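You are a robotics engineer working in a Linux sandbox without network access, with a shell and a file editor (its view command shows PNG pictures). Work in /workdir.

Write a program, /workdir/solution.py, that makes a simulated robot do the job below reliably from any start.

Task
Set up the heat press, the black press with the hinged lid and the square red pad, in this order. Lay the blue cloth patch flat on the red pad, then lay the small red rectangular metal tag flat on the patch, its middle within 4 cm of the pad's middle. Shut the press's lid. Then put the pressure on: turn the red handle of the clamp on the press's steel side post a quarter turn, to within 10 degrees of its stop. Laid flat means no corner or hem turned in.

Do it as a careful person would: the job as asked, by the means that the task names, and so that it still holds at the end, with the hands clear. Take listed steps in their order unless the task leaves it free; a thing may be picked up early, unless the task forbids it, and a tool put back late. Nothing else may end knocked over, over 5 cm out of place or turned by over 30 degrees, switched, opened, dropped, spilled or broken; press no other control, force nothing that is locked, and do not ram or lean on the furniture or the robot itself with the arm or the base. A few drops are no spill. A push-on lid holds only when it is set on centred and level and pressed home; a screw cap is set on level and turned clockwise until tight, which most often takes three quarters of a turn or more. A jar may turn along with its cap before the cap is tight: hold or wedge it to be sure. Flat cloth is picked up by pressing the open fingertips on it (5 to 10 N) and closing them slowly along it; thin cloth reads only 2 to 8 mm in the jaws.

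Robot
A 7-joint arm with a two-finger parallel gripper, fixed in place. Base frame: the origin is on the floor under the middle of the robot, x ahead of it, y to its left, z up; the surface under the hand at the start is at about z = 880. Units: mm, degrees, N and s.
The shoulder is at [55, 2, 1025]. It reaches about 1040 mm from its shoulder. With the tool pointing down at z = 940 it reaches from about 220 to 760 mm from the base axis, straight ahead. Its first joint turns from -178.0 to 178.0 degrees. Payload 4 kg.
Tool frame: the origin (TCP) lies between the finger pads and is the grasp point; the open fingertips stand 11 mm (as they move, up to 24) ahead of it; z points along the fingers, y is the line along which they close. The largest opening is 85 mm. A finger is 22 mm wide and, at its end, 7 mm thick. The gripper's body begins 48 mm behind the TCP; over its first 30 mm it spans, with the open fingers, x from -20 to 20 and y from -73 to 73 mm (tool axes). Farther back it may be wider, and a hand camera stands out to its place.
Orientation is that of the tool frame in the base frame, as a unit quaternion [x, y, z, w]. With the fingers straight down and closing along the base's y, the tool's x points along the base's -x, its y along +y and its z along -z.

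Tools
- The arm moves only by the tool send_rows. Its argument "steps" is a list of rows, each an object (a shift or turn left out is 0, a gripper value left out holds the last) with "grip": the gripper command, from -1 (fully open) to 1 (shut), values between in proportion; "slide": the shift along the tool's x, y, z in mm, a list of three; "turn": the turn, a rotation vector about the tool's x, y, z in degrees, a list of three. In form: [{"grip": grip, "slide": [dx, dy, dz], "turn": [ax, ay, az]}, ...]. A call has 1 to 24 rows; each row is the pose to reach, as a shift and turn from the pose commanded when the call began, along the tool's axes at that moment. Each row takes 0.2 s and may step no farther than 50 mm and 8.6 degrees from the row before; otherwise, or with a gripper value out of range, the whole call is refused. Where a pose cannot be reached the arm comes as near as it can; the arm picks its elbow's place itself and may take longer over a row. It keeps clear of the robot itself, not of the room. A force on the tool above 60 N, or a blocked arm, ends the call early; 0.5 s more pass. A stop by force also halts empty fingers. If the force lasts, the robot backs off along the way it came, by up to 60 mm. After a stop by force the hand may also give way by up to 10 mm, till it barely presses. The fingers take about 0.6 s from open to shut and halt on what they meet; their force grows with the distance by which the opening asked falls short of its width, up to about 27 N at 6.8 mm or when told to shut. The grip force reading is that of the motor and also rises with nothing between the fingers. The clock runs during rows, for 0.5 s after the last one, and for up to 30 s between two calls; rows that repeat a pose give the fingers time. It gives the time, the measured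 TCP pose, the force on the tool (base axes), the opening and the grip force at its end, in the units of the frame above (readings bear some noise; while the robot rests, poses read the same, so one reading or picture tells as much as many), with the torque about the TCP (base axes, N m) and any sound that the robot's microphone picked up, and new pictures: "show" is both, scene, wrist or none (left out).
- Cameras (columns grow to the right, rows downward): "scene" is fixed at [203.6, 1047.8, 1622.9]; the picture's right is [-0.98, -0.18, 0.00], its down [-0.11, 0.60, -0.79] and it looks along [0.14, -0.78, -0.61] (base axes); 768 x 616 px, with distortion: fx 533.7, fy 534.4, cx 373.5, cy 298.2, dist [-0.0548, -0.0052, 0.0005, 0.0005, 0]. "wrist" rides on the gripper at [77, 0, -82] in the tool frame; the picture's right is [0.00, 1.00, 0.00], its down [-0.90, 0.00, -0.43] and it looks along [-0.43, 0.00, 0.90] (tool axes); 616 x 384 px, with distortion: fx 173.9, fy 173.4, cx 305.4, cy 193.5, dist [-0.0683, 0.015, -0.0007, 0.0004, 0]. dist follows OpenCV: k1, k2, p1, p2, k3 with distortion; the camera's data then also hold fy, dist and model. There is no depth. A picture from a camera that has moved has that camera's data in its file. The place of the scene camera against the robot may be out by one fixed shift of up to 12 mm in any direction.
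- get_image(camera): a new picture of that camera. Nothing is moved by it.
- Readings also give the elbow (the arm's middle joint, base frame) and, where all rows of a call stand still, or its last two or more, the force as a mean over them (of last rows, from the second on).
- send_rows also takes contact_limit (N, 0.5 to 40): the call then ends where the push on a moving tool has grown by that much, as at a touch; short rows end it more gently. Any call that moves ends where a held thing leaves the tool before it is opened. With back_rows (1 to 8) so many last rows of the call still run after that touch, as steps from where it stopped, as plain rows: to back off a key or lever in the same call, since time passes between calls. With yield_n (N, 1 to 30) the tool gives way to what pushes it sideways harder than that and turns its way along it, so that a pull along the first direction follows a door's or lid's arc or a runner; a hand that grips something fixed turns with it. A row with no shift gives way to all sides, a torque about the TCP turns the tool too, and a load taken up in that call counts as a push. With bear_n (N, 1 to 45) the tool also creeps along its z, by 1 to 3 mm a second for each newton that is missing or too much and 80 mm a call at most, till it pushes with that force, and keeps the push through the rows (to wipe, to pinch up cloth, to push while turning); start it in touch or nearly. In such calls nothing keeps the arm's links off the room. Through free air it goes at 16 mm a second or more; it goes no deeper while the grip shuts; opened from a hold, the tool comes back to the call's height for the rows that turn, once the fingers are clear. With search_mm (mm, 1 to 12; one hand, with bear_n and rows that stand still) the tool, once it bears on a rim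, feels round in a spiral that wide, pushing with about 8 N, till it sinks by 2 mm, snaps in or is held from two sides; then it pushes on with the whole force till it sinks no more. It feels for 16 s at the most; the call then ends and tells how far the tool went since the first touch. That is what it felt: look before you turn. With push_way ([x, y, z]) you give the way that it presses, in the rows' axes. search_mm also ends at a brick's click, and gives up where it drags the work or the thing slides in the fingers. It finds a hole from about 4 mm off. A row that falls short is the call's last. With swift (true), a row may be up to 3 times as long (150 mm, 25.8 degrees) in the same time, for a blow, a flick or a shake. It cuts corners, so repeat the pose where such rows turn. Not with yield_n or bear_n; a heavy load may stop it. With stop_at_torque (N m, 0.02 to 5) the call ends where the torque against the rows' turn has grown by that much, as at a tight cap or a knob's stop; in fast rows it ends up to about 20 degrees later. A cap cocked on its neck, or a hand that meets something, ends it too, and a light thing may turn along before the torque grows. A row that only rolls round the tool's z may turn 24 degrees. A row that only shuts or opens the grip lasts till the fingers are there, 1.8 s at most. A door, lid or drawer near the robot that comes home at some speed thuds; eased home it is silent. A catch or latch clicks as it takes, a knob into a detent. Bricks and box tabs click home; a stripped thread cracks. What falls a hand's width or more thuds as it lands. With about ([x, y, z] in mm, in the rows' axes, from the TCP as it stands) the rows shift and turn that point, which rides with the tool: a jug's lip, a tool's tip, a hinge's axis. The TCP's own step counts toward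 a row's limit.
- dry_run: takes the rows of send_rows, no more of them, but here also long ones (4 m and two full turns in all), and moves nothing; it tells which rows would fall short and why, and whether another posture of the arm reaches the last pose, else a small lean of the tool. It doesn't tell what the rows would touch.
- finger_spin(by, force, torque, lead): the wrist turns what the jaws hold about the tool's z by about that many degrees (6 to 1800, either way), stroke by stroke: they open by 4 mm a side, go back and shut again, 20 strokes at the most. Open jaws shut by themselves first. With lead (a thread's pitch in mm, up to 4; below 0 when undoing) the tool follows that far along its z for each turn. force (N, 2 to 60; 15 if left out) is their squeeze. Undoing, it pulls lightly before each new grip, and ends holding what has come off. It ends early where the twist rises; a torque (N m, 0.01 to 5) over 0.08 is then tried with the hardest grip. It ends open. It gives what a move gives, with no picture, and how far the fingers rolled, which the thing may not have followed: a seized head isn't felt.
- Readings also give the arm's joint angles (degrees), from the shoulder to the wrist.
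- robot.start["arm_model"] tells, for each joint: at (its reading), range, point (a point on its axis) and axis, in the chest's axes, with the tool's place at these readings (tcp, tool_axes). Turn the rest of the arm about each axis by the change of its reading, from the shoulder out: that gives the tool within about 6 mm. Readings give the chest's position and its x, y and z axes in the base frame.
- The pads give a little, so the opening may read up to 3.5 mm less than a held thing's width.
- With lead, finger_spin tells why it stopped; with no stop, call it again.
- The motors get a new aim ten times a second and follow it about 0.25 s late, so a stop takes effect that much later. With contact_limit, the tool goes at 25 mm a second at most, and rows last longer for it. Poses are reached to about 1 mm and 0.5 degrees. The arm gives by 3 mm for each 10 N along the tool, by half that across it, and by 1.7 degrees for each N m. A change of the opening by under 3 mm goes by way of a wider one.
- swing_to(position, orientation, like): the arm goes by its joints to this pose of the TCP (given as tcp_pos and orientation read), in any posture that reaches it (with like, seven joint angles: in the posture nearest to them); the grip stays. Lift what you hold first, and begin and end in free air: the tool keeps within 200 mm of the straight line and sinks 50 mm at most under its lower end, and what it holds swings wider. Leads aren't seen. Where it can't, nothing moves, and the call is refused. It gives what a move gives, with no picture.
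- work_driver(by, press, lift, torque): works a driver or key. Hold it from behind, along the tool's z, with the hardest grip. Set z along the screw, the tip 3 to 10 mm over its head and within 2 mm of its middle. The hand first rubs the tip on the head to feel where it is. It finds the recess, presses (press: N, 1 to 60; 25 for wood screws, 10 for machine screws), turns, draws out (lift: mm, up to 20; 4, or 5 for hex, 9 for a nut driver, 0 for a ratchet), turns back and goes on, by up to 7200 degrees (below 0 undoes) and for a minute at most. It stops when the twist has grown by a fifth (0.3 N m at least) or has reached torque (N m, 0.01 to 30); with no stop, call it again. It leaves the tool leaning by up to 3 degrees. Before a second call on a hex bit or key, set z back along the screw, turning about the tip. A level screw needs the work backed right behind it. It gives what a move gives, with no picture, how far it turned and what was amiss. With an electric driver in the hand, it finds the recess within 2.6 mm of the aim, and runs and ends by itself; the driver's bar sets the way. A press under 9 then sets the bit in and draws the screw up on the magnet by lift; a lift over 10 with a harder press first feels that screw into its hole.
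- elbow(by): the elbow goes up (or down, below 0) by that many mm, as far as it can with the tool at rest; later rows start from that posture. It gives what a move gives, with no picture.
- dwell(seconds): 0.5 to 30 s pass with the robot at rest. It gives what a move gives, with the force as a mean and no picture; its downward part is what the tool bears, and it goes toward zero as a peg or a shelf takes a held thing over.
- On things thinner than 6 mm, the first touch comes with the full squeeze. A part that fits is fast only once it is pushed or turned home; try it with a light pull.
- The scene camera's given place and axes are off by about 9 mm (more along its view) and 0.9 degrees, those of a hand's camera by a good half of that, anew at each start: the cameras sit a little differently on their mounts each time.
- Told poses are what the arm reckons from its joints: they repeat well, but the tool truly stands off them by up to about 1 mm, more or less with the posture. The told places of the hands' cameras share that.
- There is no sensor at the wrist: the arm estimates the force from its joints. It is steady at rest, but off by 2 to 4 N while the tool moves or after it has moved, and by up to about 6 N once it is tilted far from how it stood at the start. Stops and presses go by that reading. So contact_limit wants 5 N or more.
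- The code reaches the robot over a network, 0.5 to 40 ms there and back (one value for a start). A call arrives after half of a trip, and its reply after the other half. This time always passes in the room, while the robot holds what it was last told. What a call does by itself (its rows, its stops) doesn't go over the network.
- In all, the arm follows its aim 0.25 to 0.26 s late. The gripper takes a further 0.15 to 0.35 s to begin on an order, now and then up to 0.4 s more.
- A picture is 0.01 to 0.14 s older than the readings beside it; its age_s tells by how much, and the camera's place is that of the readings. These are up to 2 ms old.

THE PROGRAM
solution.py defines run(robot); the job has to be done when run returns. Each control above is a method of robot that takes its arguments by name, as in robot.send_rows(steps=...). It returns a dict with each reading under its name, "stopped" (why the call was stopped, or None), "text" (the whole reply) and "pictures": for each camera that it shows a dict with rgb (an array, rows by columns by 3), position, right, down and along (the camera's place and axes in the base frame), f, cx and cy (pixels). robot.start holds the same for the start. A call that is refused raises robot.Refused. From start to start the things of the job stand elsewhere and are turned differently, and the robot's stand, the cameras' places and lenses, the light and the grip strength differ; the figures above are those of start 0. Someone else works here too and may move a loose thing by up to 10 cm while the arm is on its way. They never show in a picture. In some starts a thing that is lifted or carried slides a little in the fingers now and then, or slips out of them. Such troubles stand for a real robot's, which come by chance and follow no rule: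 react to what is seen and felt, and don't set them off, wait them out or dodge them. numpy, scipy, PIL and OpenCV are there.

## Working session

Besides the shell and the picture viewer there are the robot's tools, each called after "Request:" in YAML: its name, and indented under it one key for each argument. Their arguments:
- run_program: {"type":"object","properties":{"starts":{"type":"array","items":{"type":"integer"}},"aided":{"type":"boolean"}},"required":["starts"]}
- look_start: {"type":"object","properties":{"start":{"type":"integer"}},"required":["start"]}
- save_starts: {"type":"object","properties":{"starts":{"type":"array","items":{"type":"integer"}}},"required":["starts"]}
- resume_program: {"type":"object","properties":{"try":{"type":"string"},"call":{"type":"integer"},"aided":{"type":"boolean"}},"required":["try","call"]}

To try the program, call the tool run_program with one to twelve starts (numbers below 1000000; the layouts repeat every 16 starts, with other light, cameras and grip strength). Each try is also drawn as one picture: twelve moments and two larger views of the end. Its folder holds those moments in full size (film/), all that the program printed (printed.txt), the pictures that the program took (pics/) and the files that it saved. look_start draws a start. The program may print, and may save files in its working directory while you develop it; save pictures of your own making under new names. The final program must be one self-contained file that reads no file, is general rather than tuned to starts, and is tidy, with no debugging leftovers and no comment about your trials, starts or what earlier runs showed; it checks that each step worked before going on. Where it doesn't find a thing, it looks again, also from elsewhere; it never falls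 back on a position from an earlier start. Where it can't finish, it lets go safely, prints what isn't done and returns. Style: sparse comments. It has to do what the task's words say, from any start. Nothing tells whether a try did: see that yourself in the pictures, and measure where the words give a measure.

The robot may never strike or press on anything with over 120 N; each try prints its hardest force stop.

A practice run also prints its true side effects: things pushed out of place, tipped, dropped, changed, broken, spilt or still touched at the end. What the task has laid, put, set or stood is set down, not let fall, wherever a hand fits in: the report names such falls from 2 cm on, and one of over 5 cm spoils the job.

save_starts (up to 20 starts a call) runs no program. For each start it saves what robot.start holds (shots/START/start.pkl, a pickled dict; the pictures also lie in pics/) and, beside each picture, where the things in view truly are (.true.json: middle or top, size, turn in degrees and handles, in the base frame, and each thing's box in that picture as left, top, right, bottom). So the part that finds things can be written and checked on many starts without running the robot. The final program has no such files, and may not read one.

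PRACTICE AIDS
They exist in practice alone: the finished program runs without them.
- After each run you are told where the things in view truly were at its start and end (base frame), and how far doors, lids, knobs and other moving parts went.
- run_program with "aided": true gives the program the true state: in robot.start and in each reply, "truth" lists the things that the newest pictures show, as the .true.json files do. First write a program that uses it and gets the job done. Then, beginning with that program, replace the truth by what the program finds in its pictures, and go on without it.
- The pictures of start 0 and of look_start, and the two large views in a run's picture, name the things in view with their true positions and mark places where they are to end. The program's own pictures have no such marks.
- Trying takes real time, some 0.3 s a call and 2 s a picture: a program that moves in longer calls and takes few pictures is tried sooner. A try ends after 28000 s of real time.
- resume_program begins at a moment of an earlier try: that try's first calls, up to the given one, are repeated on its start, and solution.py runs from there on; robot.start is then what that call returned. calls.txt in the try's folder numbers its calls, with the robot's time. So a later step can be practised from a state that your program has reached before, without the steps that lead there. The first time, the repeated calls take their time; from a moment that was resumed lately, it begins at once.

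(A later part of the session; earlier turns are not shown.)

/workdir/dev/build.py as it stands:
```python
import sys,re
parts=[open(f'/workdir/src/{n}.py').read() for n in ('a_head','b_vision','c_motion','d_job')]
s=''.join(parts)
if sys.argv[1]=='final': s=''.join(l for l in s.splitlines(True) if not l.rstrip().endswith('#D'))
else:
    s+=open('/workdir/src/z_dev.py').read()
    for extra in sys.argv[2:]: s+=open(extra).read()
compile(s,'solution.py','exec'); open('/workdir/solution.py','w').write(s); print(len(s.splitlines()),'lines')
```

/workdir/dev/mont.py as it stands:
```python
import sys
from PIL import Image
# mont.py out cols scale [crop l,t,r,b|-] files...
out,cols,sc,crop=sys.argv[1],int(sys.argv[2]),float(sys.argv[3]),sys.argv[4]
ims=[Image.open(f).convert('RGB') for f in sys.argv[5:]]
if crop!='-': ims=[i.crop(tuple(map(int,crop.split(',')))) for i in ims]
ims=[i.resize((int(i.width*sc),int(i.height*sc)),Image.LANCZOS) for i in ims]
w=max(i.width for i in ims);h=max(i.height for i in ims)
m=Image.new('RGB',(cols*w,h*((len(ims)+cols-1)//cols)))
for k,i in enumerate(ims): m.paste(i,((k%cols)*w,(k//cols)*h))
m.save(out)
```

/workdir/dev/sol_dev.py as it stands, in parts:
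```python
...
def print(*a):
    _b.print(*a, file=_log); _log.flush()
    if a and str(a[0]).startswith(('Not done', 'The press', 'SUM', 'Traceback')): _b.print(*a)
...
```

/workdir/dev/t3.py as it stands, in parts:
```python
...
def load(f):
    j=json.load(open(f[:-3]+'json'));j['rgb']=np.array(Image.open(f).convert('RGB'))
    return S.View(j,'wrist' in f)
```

Request:
resume_program:
  try: "031_start204"
  call: 54
  aided: true

```text
start 204: the program ran to its end; ended at 102 s after 2 calls; force stops 0; side effects: tag red is still touched; picture: runs/035_start204/film.png
truly, at the start (base frame, mm): blue cloth patch middle [274.0, 397.0, 883.0], its own corners [[224.0, 451.0, 883.0], [224.0, 352.0, 886.0], [322.0, 344.0, 884.0], [322.0, 443.0, 885.0]], 100% lying open; heat press pad top [485.0, 230.0, 952.0], turned -90.0 degrees; red aluminium tag middle [329.0, 511.0, 881.0], turned -67.0 degrees; heat press lid middle [580.0, 230.0, 1102.0], turned to 70.0 degrees (shut 0.0, open 70.0); heat press clamp lever middle [426.0, 69.0, 1014.0], turned to 0.0 degrees (shut 0.0, open 90.0); heat press clamp sleeve middle [430.0, 114.0, 1024.0], slid to -0.0 (shut 0.0, open 10.0); scrap granulator lid middle [524.0, -160.0, 1106.0], turned to -0.0 degrees (shut 0.0, open 100.0); swarf brush middle [400.0, 30.0, 897.0], turned -90.0 degrees; scrap granulator front roller middle [517.0, -160.0, 1033.0], turned to -0.0 degrees (shut 0.0, open 360.0); scrap granulator rear roller middle [542.0, -160.0, 1033.0], turned to -0.0 degrees (shut 0.0, open 360.0); heat press power switch middle [367.0, 145.0, 915.0], turned to -0.0 degrees (shut 0.0, open 24.0); red failed print middle [290.0, -125.0, 893.0], turned -88.0 degrees; heat press heat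 dial middle [362.0, 210.0, 917.0], turned to 0.0 degrees (shut 0.0, open 240.0); scrap granulator flake box middle [521.0, -160.0, 915.0], slid to 0.0 (shut 0.0, open 100.0); yellow failed print middle [290.0, -175.0, 893.0], turned -87.0 degrees; failed prints tray middle [290.0, -200.0, 889.0], turned -90.0 degrees
truly, at the end (base frame, mm): blue cloth patch middle [479.0, 228.0, 955.0], its own corners [[433.0, 286.0, 955.0], [425.0, 187.0, 958.0], [523.0, 171.0, 956.0], [531.0, 270.0, 957.0]], 100% lying open; heat press pad top [485.0, 230.0, 952.0], turned -90.0 degrees; red aluminium tag middle [335.0, 512.0, 881.0], turned -68.0 degrees; heat press lid middle [580.0, 230.0, 1102.0], turned to 70.0 degrees (shut 0.0, open 70.0); heat press clamp lever middle [426.0, 69.0, 1014.0], turned to 0.0 degrees (shut 0.0, open 90.0); teal button badge middle [300.0, 580.0, 883.0], turned -90.0 degrees; yellow button badge middle [300.0, 640.0, 883.0], turned -90.0 degrees; red button badge middle [300.0, 700.0, 883.0], turned -90.0 degrees; badge press ram middle [490.0, 600.0, 1036.0], slid to -0.0 (shut 0.0, open 43.0); white cloth patch middle [274.0, 267.0, 883.0], its own corners [[224.0, 321.0, 884.0], [224.0, 222.0, 883.0], [322.0, 214.0, 883.0], [323.0, 313.0, 883.0]], 100% lying open; badge press lever middle [486.0, 560.0, 1146.0], turned to -0.0 degrees (shut 0.0, open 80.0); heat press heat dial middle [362.0, 210.0, 917.0], turned to 0.0 degrees (shut 0.0, open 240.0); heat press middle [510.0, 227.0, 967.0], turned -90.0 degrees; black idler pulley middle [300.0, 870.0, 887.0], turned -90.0 degrees; heat press power switch middle [367.0, 145.0, 915.0], turned to -0.0 degrees (shut 0.0, open 24.0); orange idler pulley middle [300.0, 940.0, 887.0], turned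 -90.0 degrees
truly, parts that move: heat press lid turns from 0 (shut) to 70 (open) degrees: 70 at the start, 70 to 70 on the way, 70 at the end; heat press clamp lever turns from 0 (shut) to 90 (open) degrees: 0 at the start, 0 to 0 on the way, 0 at the end; heat press clamp sleeve slides from 0 (shut) to 10 (open) mm: -0 at the start, -0 to -0 on the way, -0 at the end; scrap granulator lid turns from 0 (shut) to 100 (open) degrees: -0 at the start, -0 to -0 on the way, -0 at the end; scrap granulator front roller turns from 0 (shut) to 360 (open) degrees: -0 at the start, -0 to -0 on the way, -0 at the end; scrap granulator rear roller turns from 0 (shut) to 360 (open) degrees: -0 at the start, -0 to -0 on the way, -0 at the end; heat press power switch turns from 0 (shut) to 24 (open) degrees: -0 at the start, -0 to -0 on the way, -0 at the end; heat press heat dial turns from 0 (shut) to 240 (open) degrees: 0 at the start, 0 to 0 on the way, 0 at the end
SUM start [-150.7  283.5  -54.4  203.1   17.7    7.5] o 74.4 F [-0.5, -0.4, 1.1] low corners [[-167.8, 316.6, 1.2], [-138.7, 248.2, 1.3]] C[-6,-2,3]1.0 T[-151,283,-71]y-67t0 L70.0 K0.0 stopped in row 9: the force on the tool changed by as much as was asked; the commanded pose now lies on the row's line, as far along as the tool got
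SUM shut [-152.   286.6  -47.3  203.2   18.1    7.8] o 50.4 F [-1.5, 3.8, 6.7] low corners [[-142.5, 263.3, 2.3], [-162.4, 309.6, 2.3]] C[-6,-2,3]1.0 T[-150,282,-71]y-68t2 L70.0 K0.0 None
SUM look [-152.   286.6  -47.3  203.2   18.1    7.8] o 50.4 F [-1.5, 3.8, 6.7] low corners [[-142.5, 263.3, 2.3], [-162.4, 309.6, 2.3]] C[-6,-2,3]1.0 T[-150,282,-71]y-68t0 L70.0 K0.0 None
```

```bash
cd /workdir && python3 dev/build.py final && awk 'length>120{print FILENAME": "FNR": "length}' solution.py; cp solution.py dev/final_v2.py; python3 dev/verify.py /tmp/v032.png 032:206:535,280,-90 032:207:585,230,-90 032:208:485,230,-90 032:209:585,230,-90 032:211:535,230,-90
```

```text
1034 lines
206 056_wrist.png patch (array([-2., -4.]), 9955, array([133., 144.], dtype=float32)) tag (array([ 2.6, -1. ]), 2.8)
207 073_wrist.png patch (array([-5., -3.]), 9732, array([131., 141.], dtype=float32)) tag (array([ 0.6, -4.2]), 4.3)
208 057_wrist.png patch (array([-7., -8.]), 11720, array([144., 155.], dtype=float32)) tag (array([ 0.3, -4.8]), 4.8)
209 056_wrist.png patch (array([-1., -4.]), 10816, array([138., 149.], dtype=float32)) tag (array([ 5.7, -4.2]), 7.1)
211 056_wrist.png patch (array([-3., -2.]), 11032, array([140., 151.], dtype=float32)) tag (array([5.2, 0.2]), 5.3)
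```

Request:
run_program:
  starts: [210,212,213,214,215,216]

```text
start 210: the program ran to its end; ended at 129 s after 66 calls; force stops 0; side effects: none; picture: runs/036_start210/film.png
truly, at the start (base frame, mm): blue cloth patch middle [274.0, 397.0, 883.0], its own corners [[224.0, 451.0, 883.0], [224.0, 352.0, 886.0], [322.0, 344.0, 884.0], [322.0, 443.0, 885.0]], 100% lying open; heat press pad top [485.0, 230.0, 952.0], turned -90.0 degrees; red aluminium tag middle [391.0, 508.0, 881.0], turned 129.0 degrees; heat press lid middle [580.0, 230.0, 1102.0], turned to 70.0 degrees (shut 0.0, open 70.0); heat press clamp lever middle [426.0, 69.0, 1014.0], turned to 0.0 degrees (shut 0.0, open 90.0); heat press clamp sleeve middle [430.0, 114.0, 1024.0], slid to -0.0 (shut 0.0, open 10.0); scrap granulator lid middle [524.0, -160.0, 1106.0], turned to -0.0 degrees (shut 0.0, open 100.0); swarf brush middle [400.0, 30.0, 897.0], turned -90.0 degrees; scrap granulator front roller middle [517.0, -160.0, 1033.0], turned to -0.0 degrees (shut 0.0, open 360.0); scrap granulator rear roller middle [542.0, -160.0, 1033.0], turned to -0.0 degrees (shut 0.0, open 360.0); heat press power switch middle [367.0, 145.0, 915.0], turned to -0.0 degrees (shut 0.0, open 24.0); red failed print middle [290.0, -125.0, 893.0], turned -88.0 degrees; heat press heat dial middle [362.0, 210.0, 917.0], turned to 0.0 degrees (shut 0.0, open 240.0); scrap granulator flake box middle [521.0, -160.0, 915.0], slid to 0.0 (shut 0.0, open 100.0); yellow failed print middle [290.0, -175.0, 893.0], turned -87.0 degrees; failed prints tray middle [290.0, -200.0, 889.0], turned -90.0 degrees
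truly, at the end (base frame, mm): heat press pad top [485.0, 230.0, 952.0], turned -90.0 degrees; heat press lid middle [492.0, 230.0, 976.0], turned to 0.8 degrees (shut 0.0, open 70.0); heat press clamp lever middle [385.0, 118.0, 1020.0], turned to 90.0 degrees (shut 0.0, open 90.0); heat press power switch middle [367.0, 145.0, 915.0], turned to -0.0 degrees (shut 0.0, open 24.0); heat press heat dial middle [362.0, 210.0, 917.0], turned to 0.0 degrees (shut 0.0, open 240.0); swarf brush middle [400.0, 30.0, 897.0], turned -90.0 degrees; heat press middle [510.0, 227.0, 967.0], turned -90.0 degrees; white cloth patch middle [274.0, 267.0, 883.0], its own corners [[224.0, 321.0, 884.0], [224.0, 222.0, 883.0], [322.0, 214.0, 883.0], [323.0, 313.0, 883.0]], 100% lying open; scrap granulator lid middle [524.0, -160.0, 1106.0], turned to -0.0 degrees (shut 0.0, open 100.0); red failed print middle [290.0, -125.0, 893.0], turned -88.0 degrees; scrap granulator rear roller middle [542.0, -160.0, 1033.0], turned to -0.0 degrees (shut 0.0, open 360.0); yellow failed print middle [290.0, -175.0, 893.0], turned -87.0 degrees; scrap granulator flake box middle [521.0, -160.0, 915.0], slid to 0.0 (shut 0.0, open 100.0); failed prints tray middle [290.0, -200.0, 889.0], turned -90.0 degrees; green failed print middle [290.0, -225.0, 893.0], turned -91.0 degrees; heat press plug middle [758.0, 180.0, 980.0], turned -90.0 degrees
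truly, parts that move: heat press lid turns from 0 (shut) to 70 (open) degrees: 70 at the start, 0.8 to 70 on the way, 0.8 at the end; heat press clamp lever turns from 0 (shut) to 90 (open) degrees: 0 at the start, 0 to 90 on the way, 90 at the end; heat press clamp sleeve slides from 0 (shut) to 10 (open) mm: -0 at the start, -0 to -0 on the way, -0 at the end; scrap granulator lid turns from 0 (shut) to 100 (open) degrees: -0 at the start, -0 to -0 on the way, -0 at the end; scrap granulator front roller turns from 0 (shut) to 360 (open) degrees: -0 at the start, -0 to -0 on the way, -0 at the end; scrap granulator rear roller turns from 0 (shut) to 360 (open) degrees: -0 at the start, -0 to -0 on the way, -0 at the end; heat press power switch turns from 0 (shut) to 24 (open) degrees: -0 at the start, -0 to -0 on the way, -0 at the end; heat press heat dial turns from 0 (shut) to 240 (open) degrees: 0 at the start, 0 to 0 on the way, 0 at the end
The press is set up.

start 212: the program ran to its end; ended at 133 s after 65 calls; force stops 0; side effects: none; picture: runs/036_start212/film.png
truly, at the start (base frame, mm): blue cloth patch middle [324.0, 397.0, 883.0], its own corners [[274.0, 451.0, 883.0], [274.0, 352.0, 886.0], [372.0, 344.0, 884.0], [372.0, 443.0, 885.0]], 100% lying open; heat press pad top [535.0, 230.0, 952.0], turned -90.0 degrees; red aluminium tag middle [307.0, 558.0, 881.0], turned 96.0 degrees; heat press lid middle [630.0, 230.0, 1102.0], turned to 70.0 degrees (shut 0.0, open 70.0); heat press clamp lever middle [476.0, 69.0, 1014.0], turned to 0.0 degrees (shut 0.0, open 90.0); swarf brush middle [450.0, 30.0, 897.0], turned -90.0 degrees; scrap granulator lid middle [574.0, -160.0, 1106.0], turned to -0.0 degrees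 (shut 0.0, open 100.0); scrap granulator front roller middle [567.0, -160.0, 1033.0], turned to -0.0 degrees (shut 0.0, open 360.0); red failed print middle [340.0, -125.0, 893.0], turned -88.0 degrees; heat press power switch middle [417.0, 145.0, 915.0], turned to -0.0 degrees (shut 0.0, open 24.0); scrap granulator rear roller middle [592.0, -160.0, 1033.0], turned to -0.0 degrees (shut 0.0, open 360.0); yellow failed print middle [340.0, -175.0, 893.0], turned -87.0 degrees; heat press heat dial middle [412.0, 210.0, 917.0], turned to 0.0 degrees (shut 0.0, open 240.0); failed prints tray middle [340.0, -200.0, 889.0], turned -90.0 degrees; green failed print middle [340.0, -225.0, 893.0], turned -91.0 degrees; scrap granulator flake box middle [571.0, -160.0, 915.0], slid to 0.0 (shut 0.0, open 100.0)
truly, at the end (base frame, mm): heat press pad top [535.0, 230.0, 952.0], turned -90.0 degrees; heat press lid middle [542.0, 230.0, 976.0], turned to 0.9 degrees (shut 0.0, open 70.0); heat press clamp lever middle [435.0, 118.0, 1020.0], turned to 90.0 degrees (shut 0.0, open 90.0); heat press power switch middle [417.0, 145.0, 915.0], turned to -0.0 degrees (shut 0.0, open 24.0); heat press heat dial middle [412.0, 210.0, 917.0], turned to 0.0 degrees (shut 0.0, open 240.0); swarf brush middle [450.0, 30.0, 897.0], turned -90.0 degrees; heat press middle [560.0, 227.0, 967.0], turned -90.0 degrees; white cloth patch middle [324.0, 267.0, 883.0], its own corners [[274.0, 321.0, 884.0], [274.0, 222.0, 883.0], [372.0, 214.0, 883.0], [373.0, 313.0, 883.0]], 100% lying open; scrap granulator lid middle [574.0, -160.0, 1106.0], turned to -0.0 degrees (shut 0.0, open 100.0); scrap granulator front roller middle [567.0, -160.0, 1033.0], turned to -0.0 degrees (shut 0.0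, open 360.0); red failed print middle [340.0, -125.0, 893.0], turned -88.0 degrees; scrap granulator rear roller middle [592.0, -160.0, 1033.0], turned to -0.0 degrees (shut 0.0, open 360.0); yellow failed print middle [340.0, -175.0, 893.0], turned -87.0 degrees; scrap granulator flake box middle [571.0, -160.0, 915.0], slid to 0.0 (shut 0.0, open 100.0); failed prints tray middle [340.0, -200.0, 889.0], turned -90.0 degrees; green failed print middle [340.0, -225.0, 893.0], turned -91.0 degrees
truly, parts that move: heat press lid turns from 0 (shut) to 70 (open) degrees: 70 at the start, 0.9 to 70 on the way, 0.9 at the end; heat press clamp lever turns from 0 (shut) to 90 (open) degrees: 0 at the start, 0 to 90 on the way, 90 at the end; scrap granulator lid turns from 0 (shut) to 100 (open) degrees: -0 at the start, -0 to -0 on the way, -0 at the end; scrap granulator front roller turns from 0 (shut) to 360 (open) degrees: -0 at the start, -0 to -0 on the way, -0 at the end; heat press power switch turns from 0 (shut) to 24 (open) degrees: -0 at the start, -0 to -0 on the way, -0 at the end; scrap granulator rear roller turns from 0 (shut) to 360 (open) degrees: -0 at the start, -0 to -0 on the way, -0 at the end; heat press heat dial turns from 0 (shut) to 240 (open) degrees: 0 at the start, 0 to 0 on the way, 0 at the end; scrap granulator flake box slides from 0 (shut) to 100 (open) mm: 0 at the start, 0 to 0 on the way, 0 at the end
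The press is set up.

start 213: the program ran to its end; ended at 127 s after 67 calls; force stops 0; side effects: none; picture: runs/036_start213/film.png
truly, at the start (base frame, mm): blue cloth patch middle [274.0, 247.0, 883.0], its own corners [[224.0, 301.0, 883.0], [224.0, 202.0, 886.0], [322.0, 194.0, 884.0], [322.0, 293.0, 885.0]], 100% lying open; heat press pad top [485.0, 80.0, 952.0], turned -90.0 degrees; red aluminium tag middle [257.0, 341.0, 881.0], turned 91.0 degrees; heat press lid middle [580.0, 80.0, 1102.0], turned to 70.0 degrees (shut 0.0, open 70.0); heat press clamp lever middle [426.0, -81.0, 1014.0], turned to 0.0 degrees (shut 0.0, open 90.0); heat press clamp sleeve middle [430.0, -36.0, 1024.0], slid to -0.0 (shut 0.0, open 10.0); scrap granulator lid middle [524.0, -310.0, 1106.0], turned to -0.0 degrees (shut 0.0, open 100.0); scrap granulator front roller middle [517.0, -310.0, 1033.0], turned to -0.0 degrees (shut 0.0, open 360.0); scrap granulator rear roller middle [542.0, -310.0, 1033.0], turned to -0.0 degrees (shut 0.0, open 360.0); swarf brush middle [400.0, -120.0, 897.0], turned -90.0 degrees; heat press power switch middle [367.0, -5.0, 915.0], turned to -0.0 degrees (shut 0.0, open 24.0); scrap granulator flake box middle [521.0, -310.0, 915.0], slid to 0.0 (shut 0.0, open 100.0); heat press middle [510.0, 77.0, 967.0], turned -90.0 degrees; heat press heat dial middle [362.0, 60.0, 917.0], turned to 0.0 degrees (shut 0.0, open 240.0); fifteen millimetre spanner middle [753.0, -100.0, 1306.0], turned -90.0 degrees; sixteen millimetre spanner middle [753.0, -200.0, 1300.0], turned -90.0 degrees
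truly, at the end (base frame, mm): heat press pad top [485.0, 80.0, 952.0], turned -90.0 degrees; heat press lid middle [492.0, 80.0, 976.0], turned to 0.8 degrees (shut 0.0, open 70.0); heat press clamp lever middle [385.0, -32.0, 1020.0], turned to 90.0 degrees (shut 0.0, open 90.0); heat press power switch middle [367.0, -5.0, 915.0], turned to -0.0 degrees (shut 0.0, open 24.0); heat press heat dial middle [362.0, 60.0, 917.0], turned to 0.0 degrees (shut 0.0, open 240.0); swarf brush middle [400.0, -120.0, 897.0], turned -90.0 degrees; heat press middle [510.0, 77.0, 967.0], turned -90.0 degrees; white cloth patch middle [274.0, 117.0, 883.0], its own corners [[224.0, 171.0, 884.0], [224.0, 72.0, 883.0], [322.0, 64.0, 883.0], [323.0, 163.0, 883.0]], 100% lying open; scrap granulator lid middle [524.0, -310.0, 1106.0], turned to -0.0 degrees (shut 0.0, open 100.0); red failed print middle [290.0, -275.0, 893.0], turned -88.0 degrees; yellow failed print middle [290.0, -325.0, 893.0], turned -87.0 degrees; scrap granulator flake box middle [521.0, -310.0, 915.0], slid to 0.0 (shut 0.0, open 100.0); failed prints tray middle [290.0, -350.0, 889.0], turned -90.0 degrees; green failed print middle [290.0, -375.0, 893.0], turned -91.0 degrees; heat press plug middle [758.0, 30.0, 980.0], turned -90.0 degrees; heat press cord middle [712.0, 49.0, 900.0]
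truly, parts that move: heat press lid turns from 0 (shut) to 70 (open) degrees: 70 at the start, 0.8 to 70 on the way, 0.8 at the end; heat press clamp lever turns from 0 (shut) to 90 (open) degrees: 0 at the start, 0 to 90 on the way, 90 at the end; heat press clamp sleeve slides from 0 (shut) to 10 (open) mm: -0 at the start, -0 to -0 on the way, -0 at the end; scrap granulator lid turns from 0 (shut) to 100 (open) degrees: -0 at the start, -0 to -0 on the way, -0 at the end; scrap granulator front roller turns from 0 (shut) to 360 (open) degrees: -0 at the start, -0 to -0 on the way, -0 at the end; scrap granulator rear roller turns from 0 (shut) to 360 (open) degrees: -0 at the start, -0 to -0 on the way, -0 at the end; heat press power switch turns from 0 (shut) to 24 (open) degrees: -0 at the start, -0 to -0 on the way, -0 at the end; scrap granulator flake box slides from 0 (shut) to 100 (open) mm: 0 at the start, 0 to 0 on the way, 0 at the end
The press is set up.

start 214: the program ran to its end; ended at 150 s after 76 calls; force stops 0; side effects: none; picture: runs/036_start214/film.png
truly, at the start (base frame, mm): blue cloth patch middle [324.0, 397.0, 883.0], its own corners [[274.0, 451.0, 883.0], [274.0, 352.0, 886.0], [372.0, 344.0, 884.0], [372.0, 443.0, 885.0]], 100% lying open; heat press pad top [535.0, 230.0, 952.0], turned -90.0 degrees; red aluminium tag middle [551.0, 490.0, 881.0], turned -87.0 degrees; heat press lid middle [630.0, 230.0, 1102.0], turned to 70.0 degrees (shut 0.0, open 70.0); heat press clamp lever middle [476.0, 69.0, 1014.0], turned to 0.0 degrees (shut 0.0, open 90.0); scrap granulator lid middle [574.0, -160.0, 1106.0], turned to -0.0 degrees (shut 0.0, open 100.0); swarf brush middle [450.0, 30.0, 897.0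], turned -90.0 degrees; scrap granulator front roller middle [567.0, -160.0, 1033.0], turned to -0.0 degrees (shut 0.0, open 360.0); red failed print middle [340.0, -125.0, 893.0], turned -88.0 degrees; heat press power switch middle [417.0, 145.0, 915.0], turned to -0.0 degrees (shut 0.0, open 24.0); scrap granulator rear roller middle [592.0, -160.0, 1033.0], turned to -0.0 degrees (shut 0.0, open 360.0); yellow failed print middle [340.0, -175.0, 893.0], turned -87.0 degrees; failed prints tray middle [340.0, -200.0, 889.0], turned -90.0 degrees; green failed print middle [340.0, -225.0, 893.0], turned -91.0 degrees; heat press heat dial middle [412.0, 210.0, 917.0], turned to 0.0 degrees (shut 0.0, open 240.0); scrap granulator flake box middle [571.0, -160.0, 915.0], slid to 0.0 (shut 0.0, open 100.0)
truly, at the end (base frame, mm): heat press pad top [535.0, 230.0, 952.0], turned -90.0 degrees; heat press lid middle [542.0, 229.0, 976.0], turned to 0.8 degrees (shut 0.0, open 70.0); heat press clamp lever middle [435.0, 118.0, 1020.0], turned to 90.0 degrees (shut 0.0, open 90.0); heat press power switch middle [417.0, 145.0, 915.0], turned to -0.0 degrees (shut 0.0, open 24.0); heat press heat dial middle [412.0, 210.0, 917.0], turned to 0.0 degrees (shut 0.0, open 240.0); swarf brush middle [450.0, 30.0, 897.0], turned -90.0 degrees; heat press middle [560.0, 227.0, 967.0], turned -90.0 degrees; white cloth patch middle [324.0, 267.0, 883.0], its own corners [[274.0, 321.0, 884.0], [274.0, 222.0, 883.0], [372.0, 214.0, 883.0], [373.0, 313.0, 883.0]], 100% lying open; scrap granulator lid middle [574.0, -160.0, 1106.0], turned to -0.0 degrees (shut 0.0, open 100.0); scrap granulator front roller middle [567.0, -160.0, 1033.0], turned to -0.0 degrees (shut 0.0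, open 360.0); red failed print middle [340.0, -125.0, 893.0], turned -88.0 degrees; scrap granulator rear roller middle [592.0, -160.0, 1033.0], turned to -0.0 degrees (shut 0.0, open 360.0); yellow failed print middle [340.0, -175.0, 893.0], turned -87.0 degrees; scrap granulator flake box middle [571.0, -160.0, 915.0], slid to 0.0 (shut 0.0, open 100.0); failed prints tray middle [340.0, -200.0, 889.0], turned -90.0 degrees; green failed print middle [340.0, -225.0, 893.0], turned -91.0 degrees
truly, parts that move: heat press lid turns from 0 (shut) to 70 (open) degrees: 70 at the start, 0.7 to 70 on the way, 0.8 at the end; heat press clamp lever turns from 0 (shut) to 90 (open) degrees: 0 at the start, 0 to 90 on the way, 90 at the end; scrap granulator lid turns from 0 (shut) to 100 (open) degrees: -0 at the start, -0 to -0 on the way, -0 at the end; scrap granulator front roller turns from 0 (shut) to 360 (open) degrees: -0 at the start, -0 to -0 on the way, -0 at the end; heat press power switch turns from 0 (shut) to 24 (open) degrees: -0 at the start, -0 to -0 on the way, -0 at the end; scrap granulator rear roller turns from 0 (shut) to 360 (open) degrees: -0 at the start, -0 to -0 on the way, -0 at the end; heat press heat dial turns from 0 (shut) to 240 (open) degrees: 0 at the start, 0 to 0 on the way, 0 at the end; scrap granulator flake box slides from 0 (shut) to 100 (open) mm: 0 at the start, 0 to 0 on the way, 0 at the end
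The press is set up.

start 215: the program ran to its end; ended at 141 s after 76 calls; force stops 0; side effects: none; picture: runs/036_start215/film.png
truly, at the start (base frame, mm): blue cloth patch middle [274.0, 397.0, 883.0], its own corners [[224.0, 451.0, 883.0], [224.0, 352.0, 886.0], [322.0, 344.0, 884.0], [322.0, 443.0, 885.0]], 100% lying open; heat press pad top [485.0, 230.0, 952.0], turned -90.0 degrees; red aluminium tag middle [428.0, 456.0, 881.0], turned -53.0 degrees; heat press lid middle [580.0, 230.0, 1102.0], turned to 70.0 degrees (shut 0.0, open 70.0); heat press clamp lever middle [426.0, 69.0, 1014.0], turned to 0.0 degrees (shut 0.0, open 90.0); heat press clamp sleeve middle [430.0, 114.0, 1024.0], slid to -0.0 (shut 0.0, open 10.0); scrap granulator lid middle [524.0, -160.0, 1106.0], turned to -0.0 degrees (shut 0.0, open 100.0); scrap granulator front roller middle [517.0, -160.0, 1033.0], turned to -0.0 degrees (shut 0.0, open 360.0); swarf brush middle [400.0, 30.0, 897.0], turned -90.0 degrees; scrap granulator rear roller middle [542.0, -160.0, 1033.0], turned to -0.0 degrees (shut 0.0, open 360.0); heat press power switch middle [367.0, 145.0, 915.0], turned to -0.0 degrees (shut 0.0, open 24.0); red failed print middle [290.0, -125.0, 893.0], turned -88.0 degrees; yellow failed print middle [290.0, -175.0, 893.0], turned -87.0 degrees; scrap granulator flake box middle [521.0, -160.0, 915.0], slid to 0.0 (shut 0.0, open 100.0); heat press heat dial middle [362.0, 210.0, 917.0], turned to 0.0 degrees (shut 0.0, open 240.0); failed prints tray middle [290.0, -200.0, 889.0], turned -90.0 degrees
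truly, at the end (base frame, mm): heat press pad top [485.0, 230.0, 952.0], turned -90.0 degrees; heat press lid middle [492.0, 229.0, 975.0], turned to 0.7 degrees (shut 0.0, open 70.0); heat press clamp lever middle [385.0, 118.0, 1019.0], turned to 89.9 degrees (shut 0.0, open 90.0); heat press power switch middle [367.0, 145.0, 915.0], turned to -0.0 degrees (shut 0.0, open 24.0); heat press heat dial middle [362.0, 210.0, 917.0], turned to 0.0 degrees (shut 0.0, open 240.0); swarf brush middle [400.0, 30.0, 897.0], turned -90.0 degrees; heat press middle [510.0, 227.0, 967.0], turned -90.0 degrees; white cloth patch middle [274.0, 267.0, 883.0], its own corners [[224.0, 321.0, 884.0], [224.0, 222.0, 883.0], [322.0, 214.0, 883.0], [323.0, 313.0, 883.0]], 100% lying open; scrap granulator lid middle [524.0, -160.0, 1106.0], turned to -0.0 degrees (shut 0.0, open 100.0); scrap granulator front roller middle [517.0, -160.0, 1033.0], turned to -0.0 degrees (shut 0.0, open 360.0); red failed print middle [290.0, -125.0, 893.0], turned -88.0 degrees; scrap granulator rear roller middle [542.0, -160.0, 1033.0], turned to -0.0 degrees (shut 0.0, open 360.0); yellow failed print middle [290.0, -175.0, 893.0], turned -87.0 degrees; scrap granulator flake box middle [521.0, -160.0, 915.0], slid to 0.0 (shut 0.0, open 100.0); failed prints tray middle [290.0, -200.0, 889.0], turned -90.0 degrees; green failed print middle [290.0, -225.0, 893.0], turned -91.0 degrees
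truly, parts that move: heat press lid turns from 0 (shut) to 70 (open) degrees: 70 at the start, 0.7 to 70 on the way, 0.7 at the end; heat press clamp lever turns from 0 (shut) to 90 (open) degrees: 0 at the start, 0 to 90 on the way, 89.9 at the end; heat press clamp sleeve slides from 0 (shut) to 10 (open) mm: -0 at the start, -0 to -0 on the way, -0 at the end; scrap granulator lid turns from 0 (shut) to 100 (open) degrees: -0 at the start, -0 to -0 on the way, -0 at the end; scrap granulator front roller turns from 0 (shut) to 360 (open) degrees: -0 at the start, -0 to -0 on the way, -0 at the end; scrap granulator rear roller turns from 0 (shut) to 360 (open) degrees: -0 at the start, -0 to -0 on the way, -0 at the end; heat press power switch turns from 0 (shut) to 24 (open) degrees: -0 at the start, -0 to -0 on the way, -0 at the end; scrap granulator flake box slides from 0 (shut) to 100 (open) mm: 0 at the start, 0 to 0 on the way, 0 at the end
The press is set up.

start 216: the program ran to its end; ended at 137 s after 69 calls; force stops 0; side effects: none; picture: runs/036_start216/film.png
truly, at the start (base frame, mm): blue cloth patch middle [324.0, 397.0, 883.0], its own corners [[274.0, 451.0, 883.0], [274.0, 352.0, 886.0], [372.0, 344.0, 884.0], [372.0, 443.0, 885.0]], 100% lying open; heat press pad top [535.0, 230.0, 952.0], turned -90.0 degrees; red aluminium tag middle [275.0, 671.0, 881.0], turned -123.0 degrees; heat press lid middle [630.0, 230.0, 1102.0], turned to 70.0 degrees (shut 0.0, open 70.0); heat press clamp lever middle [476.0, 69.0, 1014.0], turned to 0.0 degrees (shut 0.0, open 90.0); swarf brush middle [450.0, 30.0, 897.0], turned -90.0 degrees; scrap granulator lid middle [574.0, -160.0, 1106.0], turned to -0.0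 degrees (shut 0.0, open 100.0); heat press power switch middle [417.0, 145.0, 915.0], turned to -0.0 degrees (shut 0.0, open 24.0); scrap granulator front roller middle [567.0, -160.0, 1033.0], turned to -0.0 degrees (shut 0.0, open 360.0); red failed print middle [340.0, -125.0, 893.0], turned -88.0 degrees; scrap granulator rear roller middle [592.0, -160.0, 1033.0], turned to -0.0 degrees (shut 0.0, open 360.0); yellow failed print middle [340.0, -175.0, 893.0], turned -87.0 degrees; heat press heat dial middle [412.0, 210.0, 917.0], turned to 0.0 degrees (shut 0.0, open 240.0); failed prints tray middle [340.0, -200.0, 889.0], turned -90.0 degrees; green failed print middle [340.0, -225.0, 893.0], turned -91.0 degrees; scrap granulator flake box middle [571.0, -160.0, 915.0], slid to 0.0 (shut 0.0, open 100.0)
truly, at the end (base frame, mm): heat press pad top [535.0, 230.0, 952.0], turned -90.0 degrees; heat press lid middle [542.0, 229.0, 975.0], turned to 0.7 degrees (shut 0.0, open 70.0); heat press clamp lever middle [435.0, 118.0, 1019.0], turned to 89.9 degrees (shut 0.0, open 90.0); heat press power switch middle [417.0, 145.0, 915.0], turned to 0.0 degrees (shut 0.0, open 24.0); heat press heat dial middle [412.0, 210.0, 917.0], turned to 0.0 degrees (shut 0.0, open 240.0); swarf brush middle [450.0, 30.0, 897.0], turned -90.0 degrees; heat press middle [560.0, 227.0, 967.0], turned -90.0 degrees; white cloth patch middle [324.0, 267.0, 883.0], its own corners [[274.0, 321.0, 884.0], [274.0, 222.0, 883.0], [372.0, 214.0, 883.0], [373.0, 313.0, 883.0]], 100% lying open; scrap granulator lid middle [574.0, -160.0, 1106.0], turned to -0.0 degrees (shut 0.0, open 100.0); scrap granulator front roller middle [567.0, -160.0, 1033.0], turned to -0.0 degrees (shut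 0.0, open 360.0); red failed print middle [340.0, -125.0, 893.0], turned -88.0 degrees; scrap granulator rear roller middle [592.0, -160.0, 1033.0], turned to -0.0 degrees (shut 0.0, open 360.0); yellow failed print middle [340.0, -175.0, 893.0], turned -87.0 degrees; scrap granulator flake box middle [571.0, -160.0, 915.0], slid to 0.0 (shut 0.0, open 100.0); failed prints tray middle [340.0, -200.0, 889.0], turned -90.0 degrees; green failed print middle [340.0, -225.0, 893.0], turned -91.0 degrees
truly, parts that move: heat press lid turns from 0 (shut) to 70 (open) degrees: 70 at the start, 0.6 to 70 on the way, 0.7 at the end; heat press clamp lever turns from 0 (shut) to 90 (open) degrees: 0 at the start, 0 to 90 on the way, 89.9 at the end; scrap granulator lid turns from 0 (shut) to 100 (open) degrees: -0 at the start, -0 to -0 on the way, -0 at the end; heat press power switch turns from 0 (shut) to 24 (open) degrees: -0 at the start, -0 to -0 on the way, 0 at the end; scrap granulator front roller turns from 0 (shut) to 360 (open) degrees: -0 at the start, -0 to -0 on the way, -0 at the end; scrap granulator rear roller turns from 0 (shut) to 360 (open) degrees: -0 at the start, -0 to -0 on the way, -0 at the end; heat press heat dial turns from 0 (shut) to 240 (open) degrees: 0 at the start, 0 to 0 on the way, 0 at the end; scrap granulator flake box slides from 0 (shut) to 100 (open) mm: 0 at the start, 0 to 0 on the way, 0 at the end
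The press is set up.
```

```bash
cd /workdir; cat > /tmp/pads.py <<'EOF'
import json,sys
for a in sys.argv[2:]:
    T={t['name']:t for t in json.load(open(f'/workdir/shots/{int(a)%16}/pics/000_scene.true.json'))['things']};p=T['heat press pad']
    print(f"{sys.argv[1]}:{a}:{p['top'][0]},{p['top'][1]},{p['yaw']}",end=' ')
EOF
cp /tmp/pads.py dev/pads.py; python3 dev/verify.py /tmp/v036.png $(python3 dev/pads.py 036 210 212 213 214 215 216); python3 dev/mont.py /tmp/v.png 2 0.62 - /tmp/v032.png /tmp/v036.png
for s in 214 215; do python3 dev/mont.py /tmp/m$s.png 5 0.42 - $(ls runs/036_start$s/pics/*_wrist.png | tail -13 | head -10); done; python3 dev/mont.py /tmp/m207.png 5 0.42 - $(ls runs/032_start207/pics/*_wrist.png | tail -13 | head -10);  python3 dev/mont.py /tmp/m.png 1 1 - /tmp/m207.png /tmp/m214.png /tmp/m215.png
```

```text
210 056_wrist.png patch (array([3., 2.]), 10454, array([136., 147.], dtype=float32)) tag (array([7.8, 4.5]), 9.0)
212 055_wrist.png patch (array([-5., -4.]), 9164, array([127., 138.], dtype=float32)) tag (array([ 1. , -1.8]), 2.0)
213 058_wrist.png patch (array([-10., -12.]), 9155, array([127., 137.], dtype=float32)) tag (array([ -1.1, -14.1]), 14.2)
214 070_wrist.png patch (array([-4., -6.]), 9583, array([129., 140.], dtype=float32)) tag (array([ 2.8, -4. ]), 4.9)
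215 069_wrist.png patch (array([-11.,  -5.]), 9631, array([130., 141.], dtype=float32)) tag (array([-1. , -3.9]), 4.0)
216 061_wrist.png patch (array([-5., -4.]), 9284, array([128., 138.], dtype=float32)) tag (array([ 0.2, -1.5]), 1.5)
```

View /tmp/v.png

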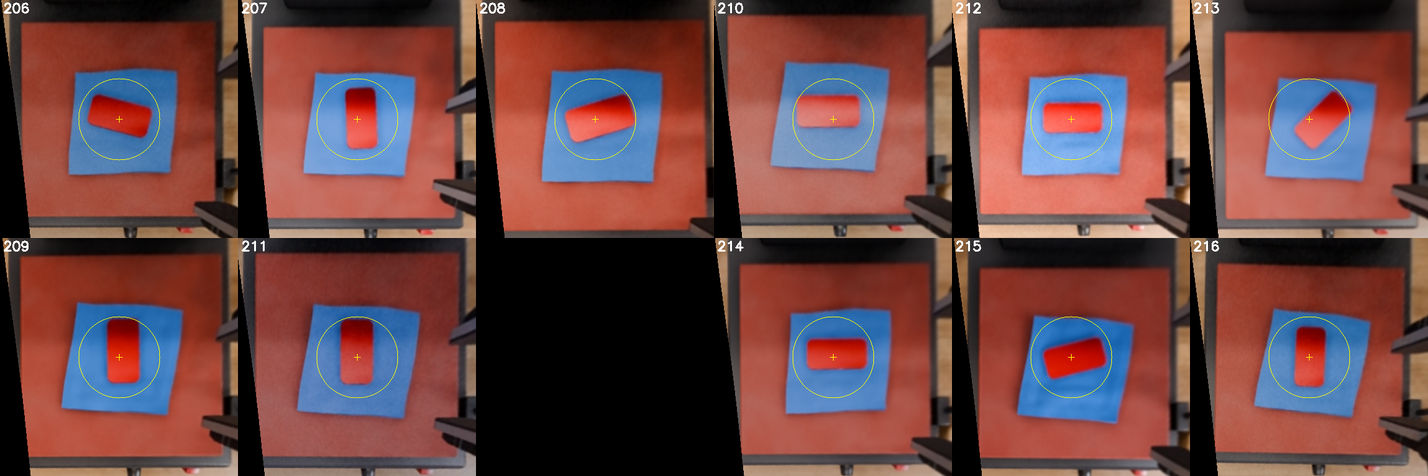

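View /tmp/m.png

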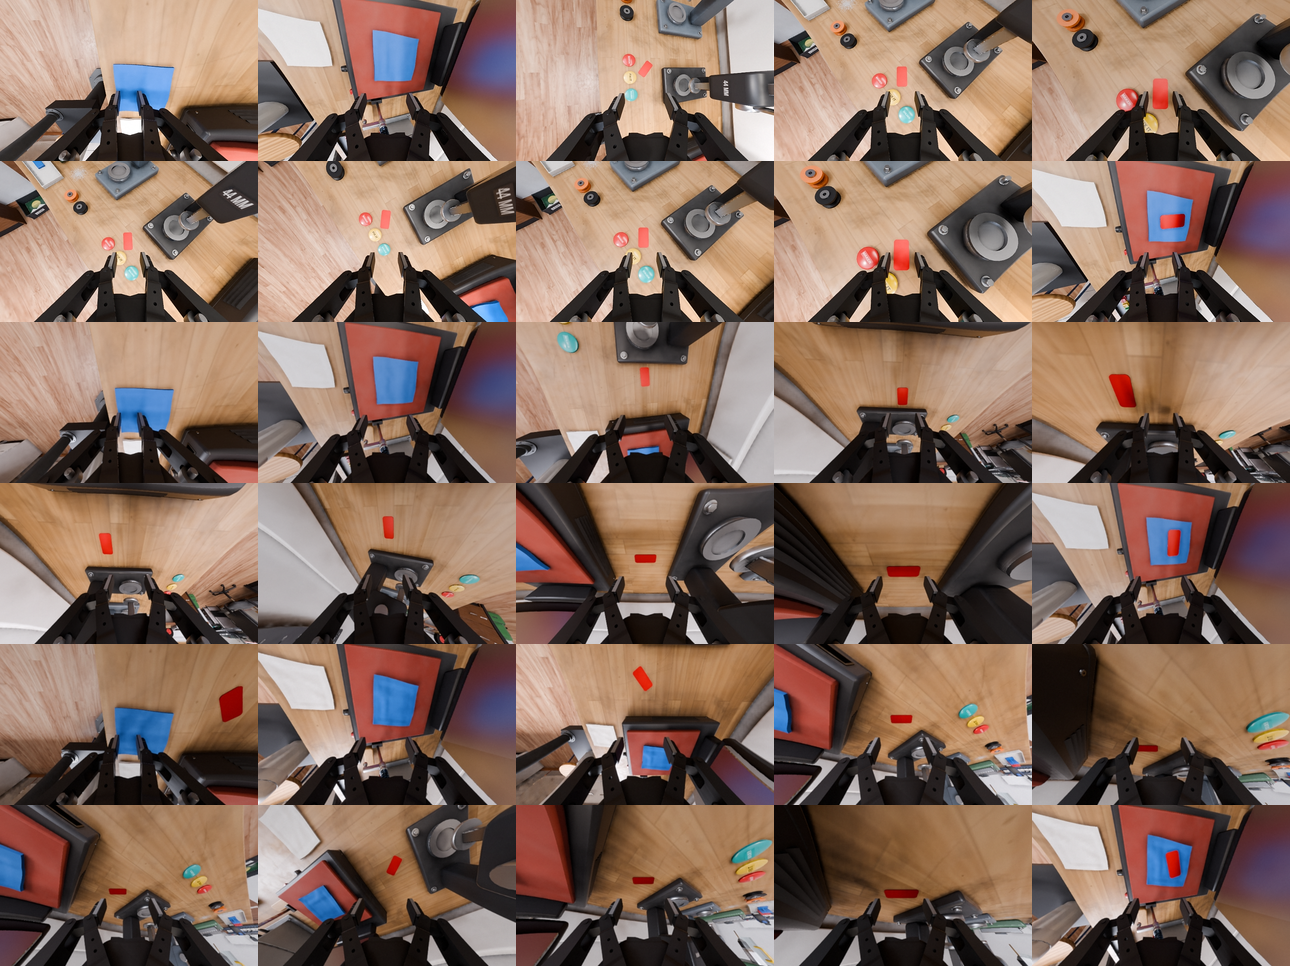

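```bash
cd /workdir; cmp solution.py dev/final_v2.py && echo same
```

```text
same
```

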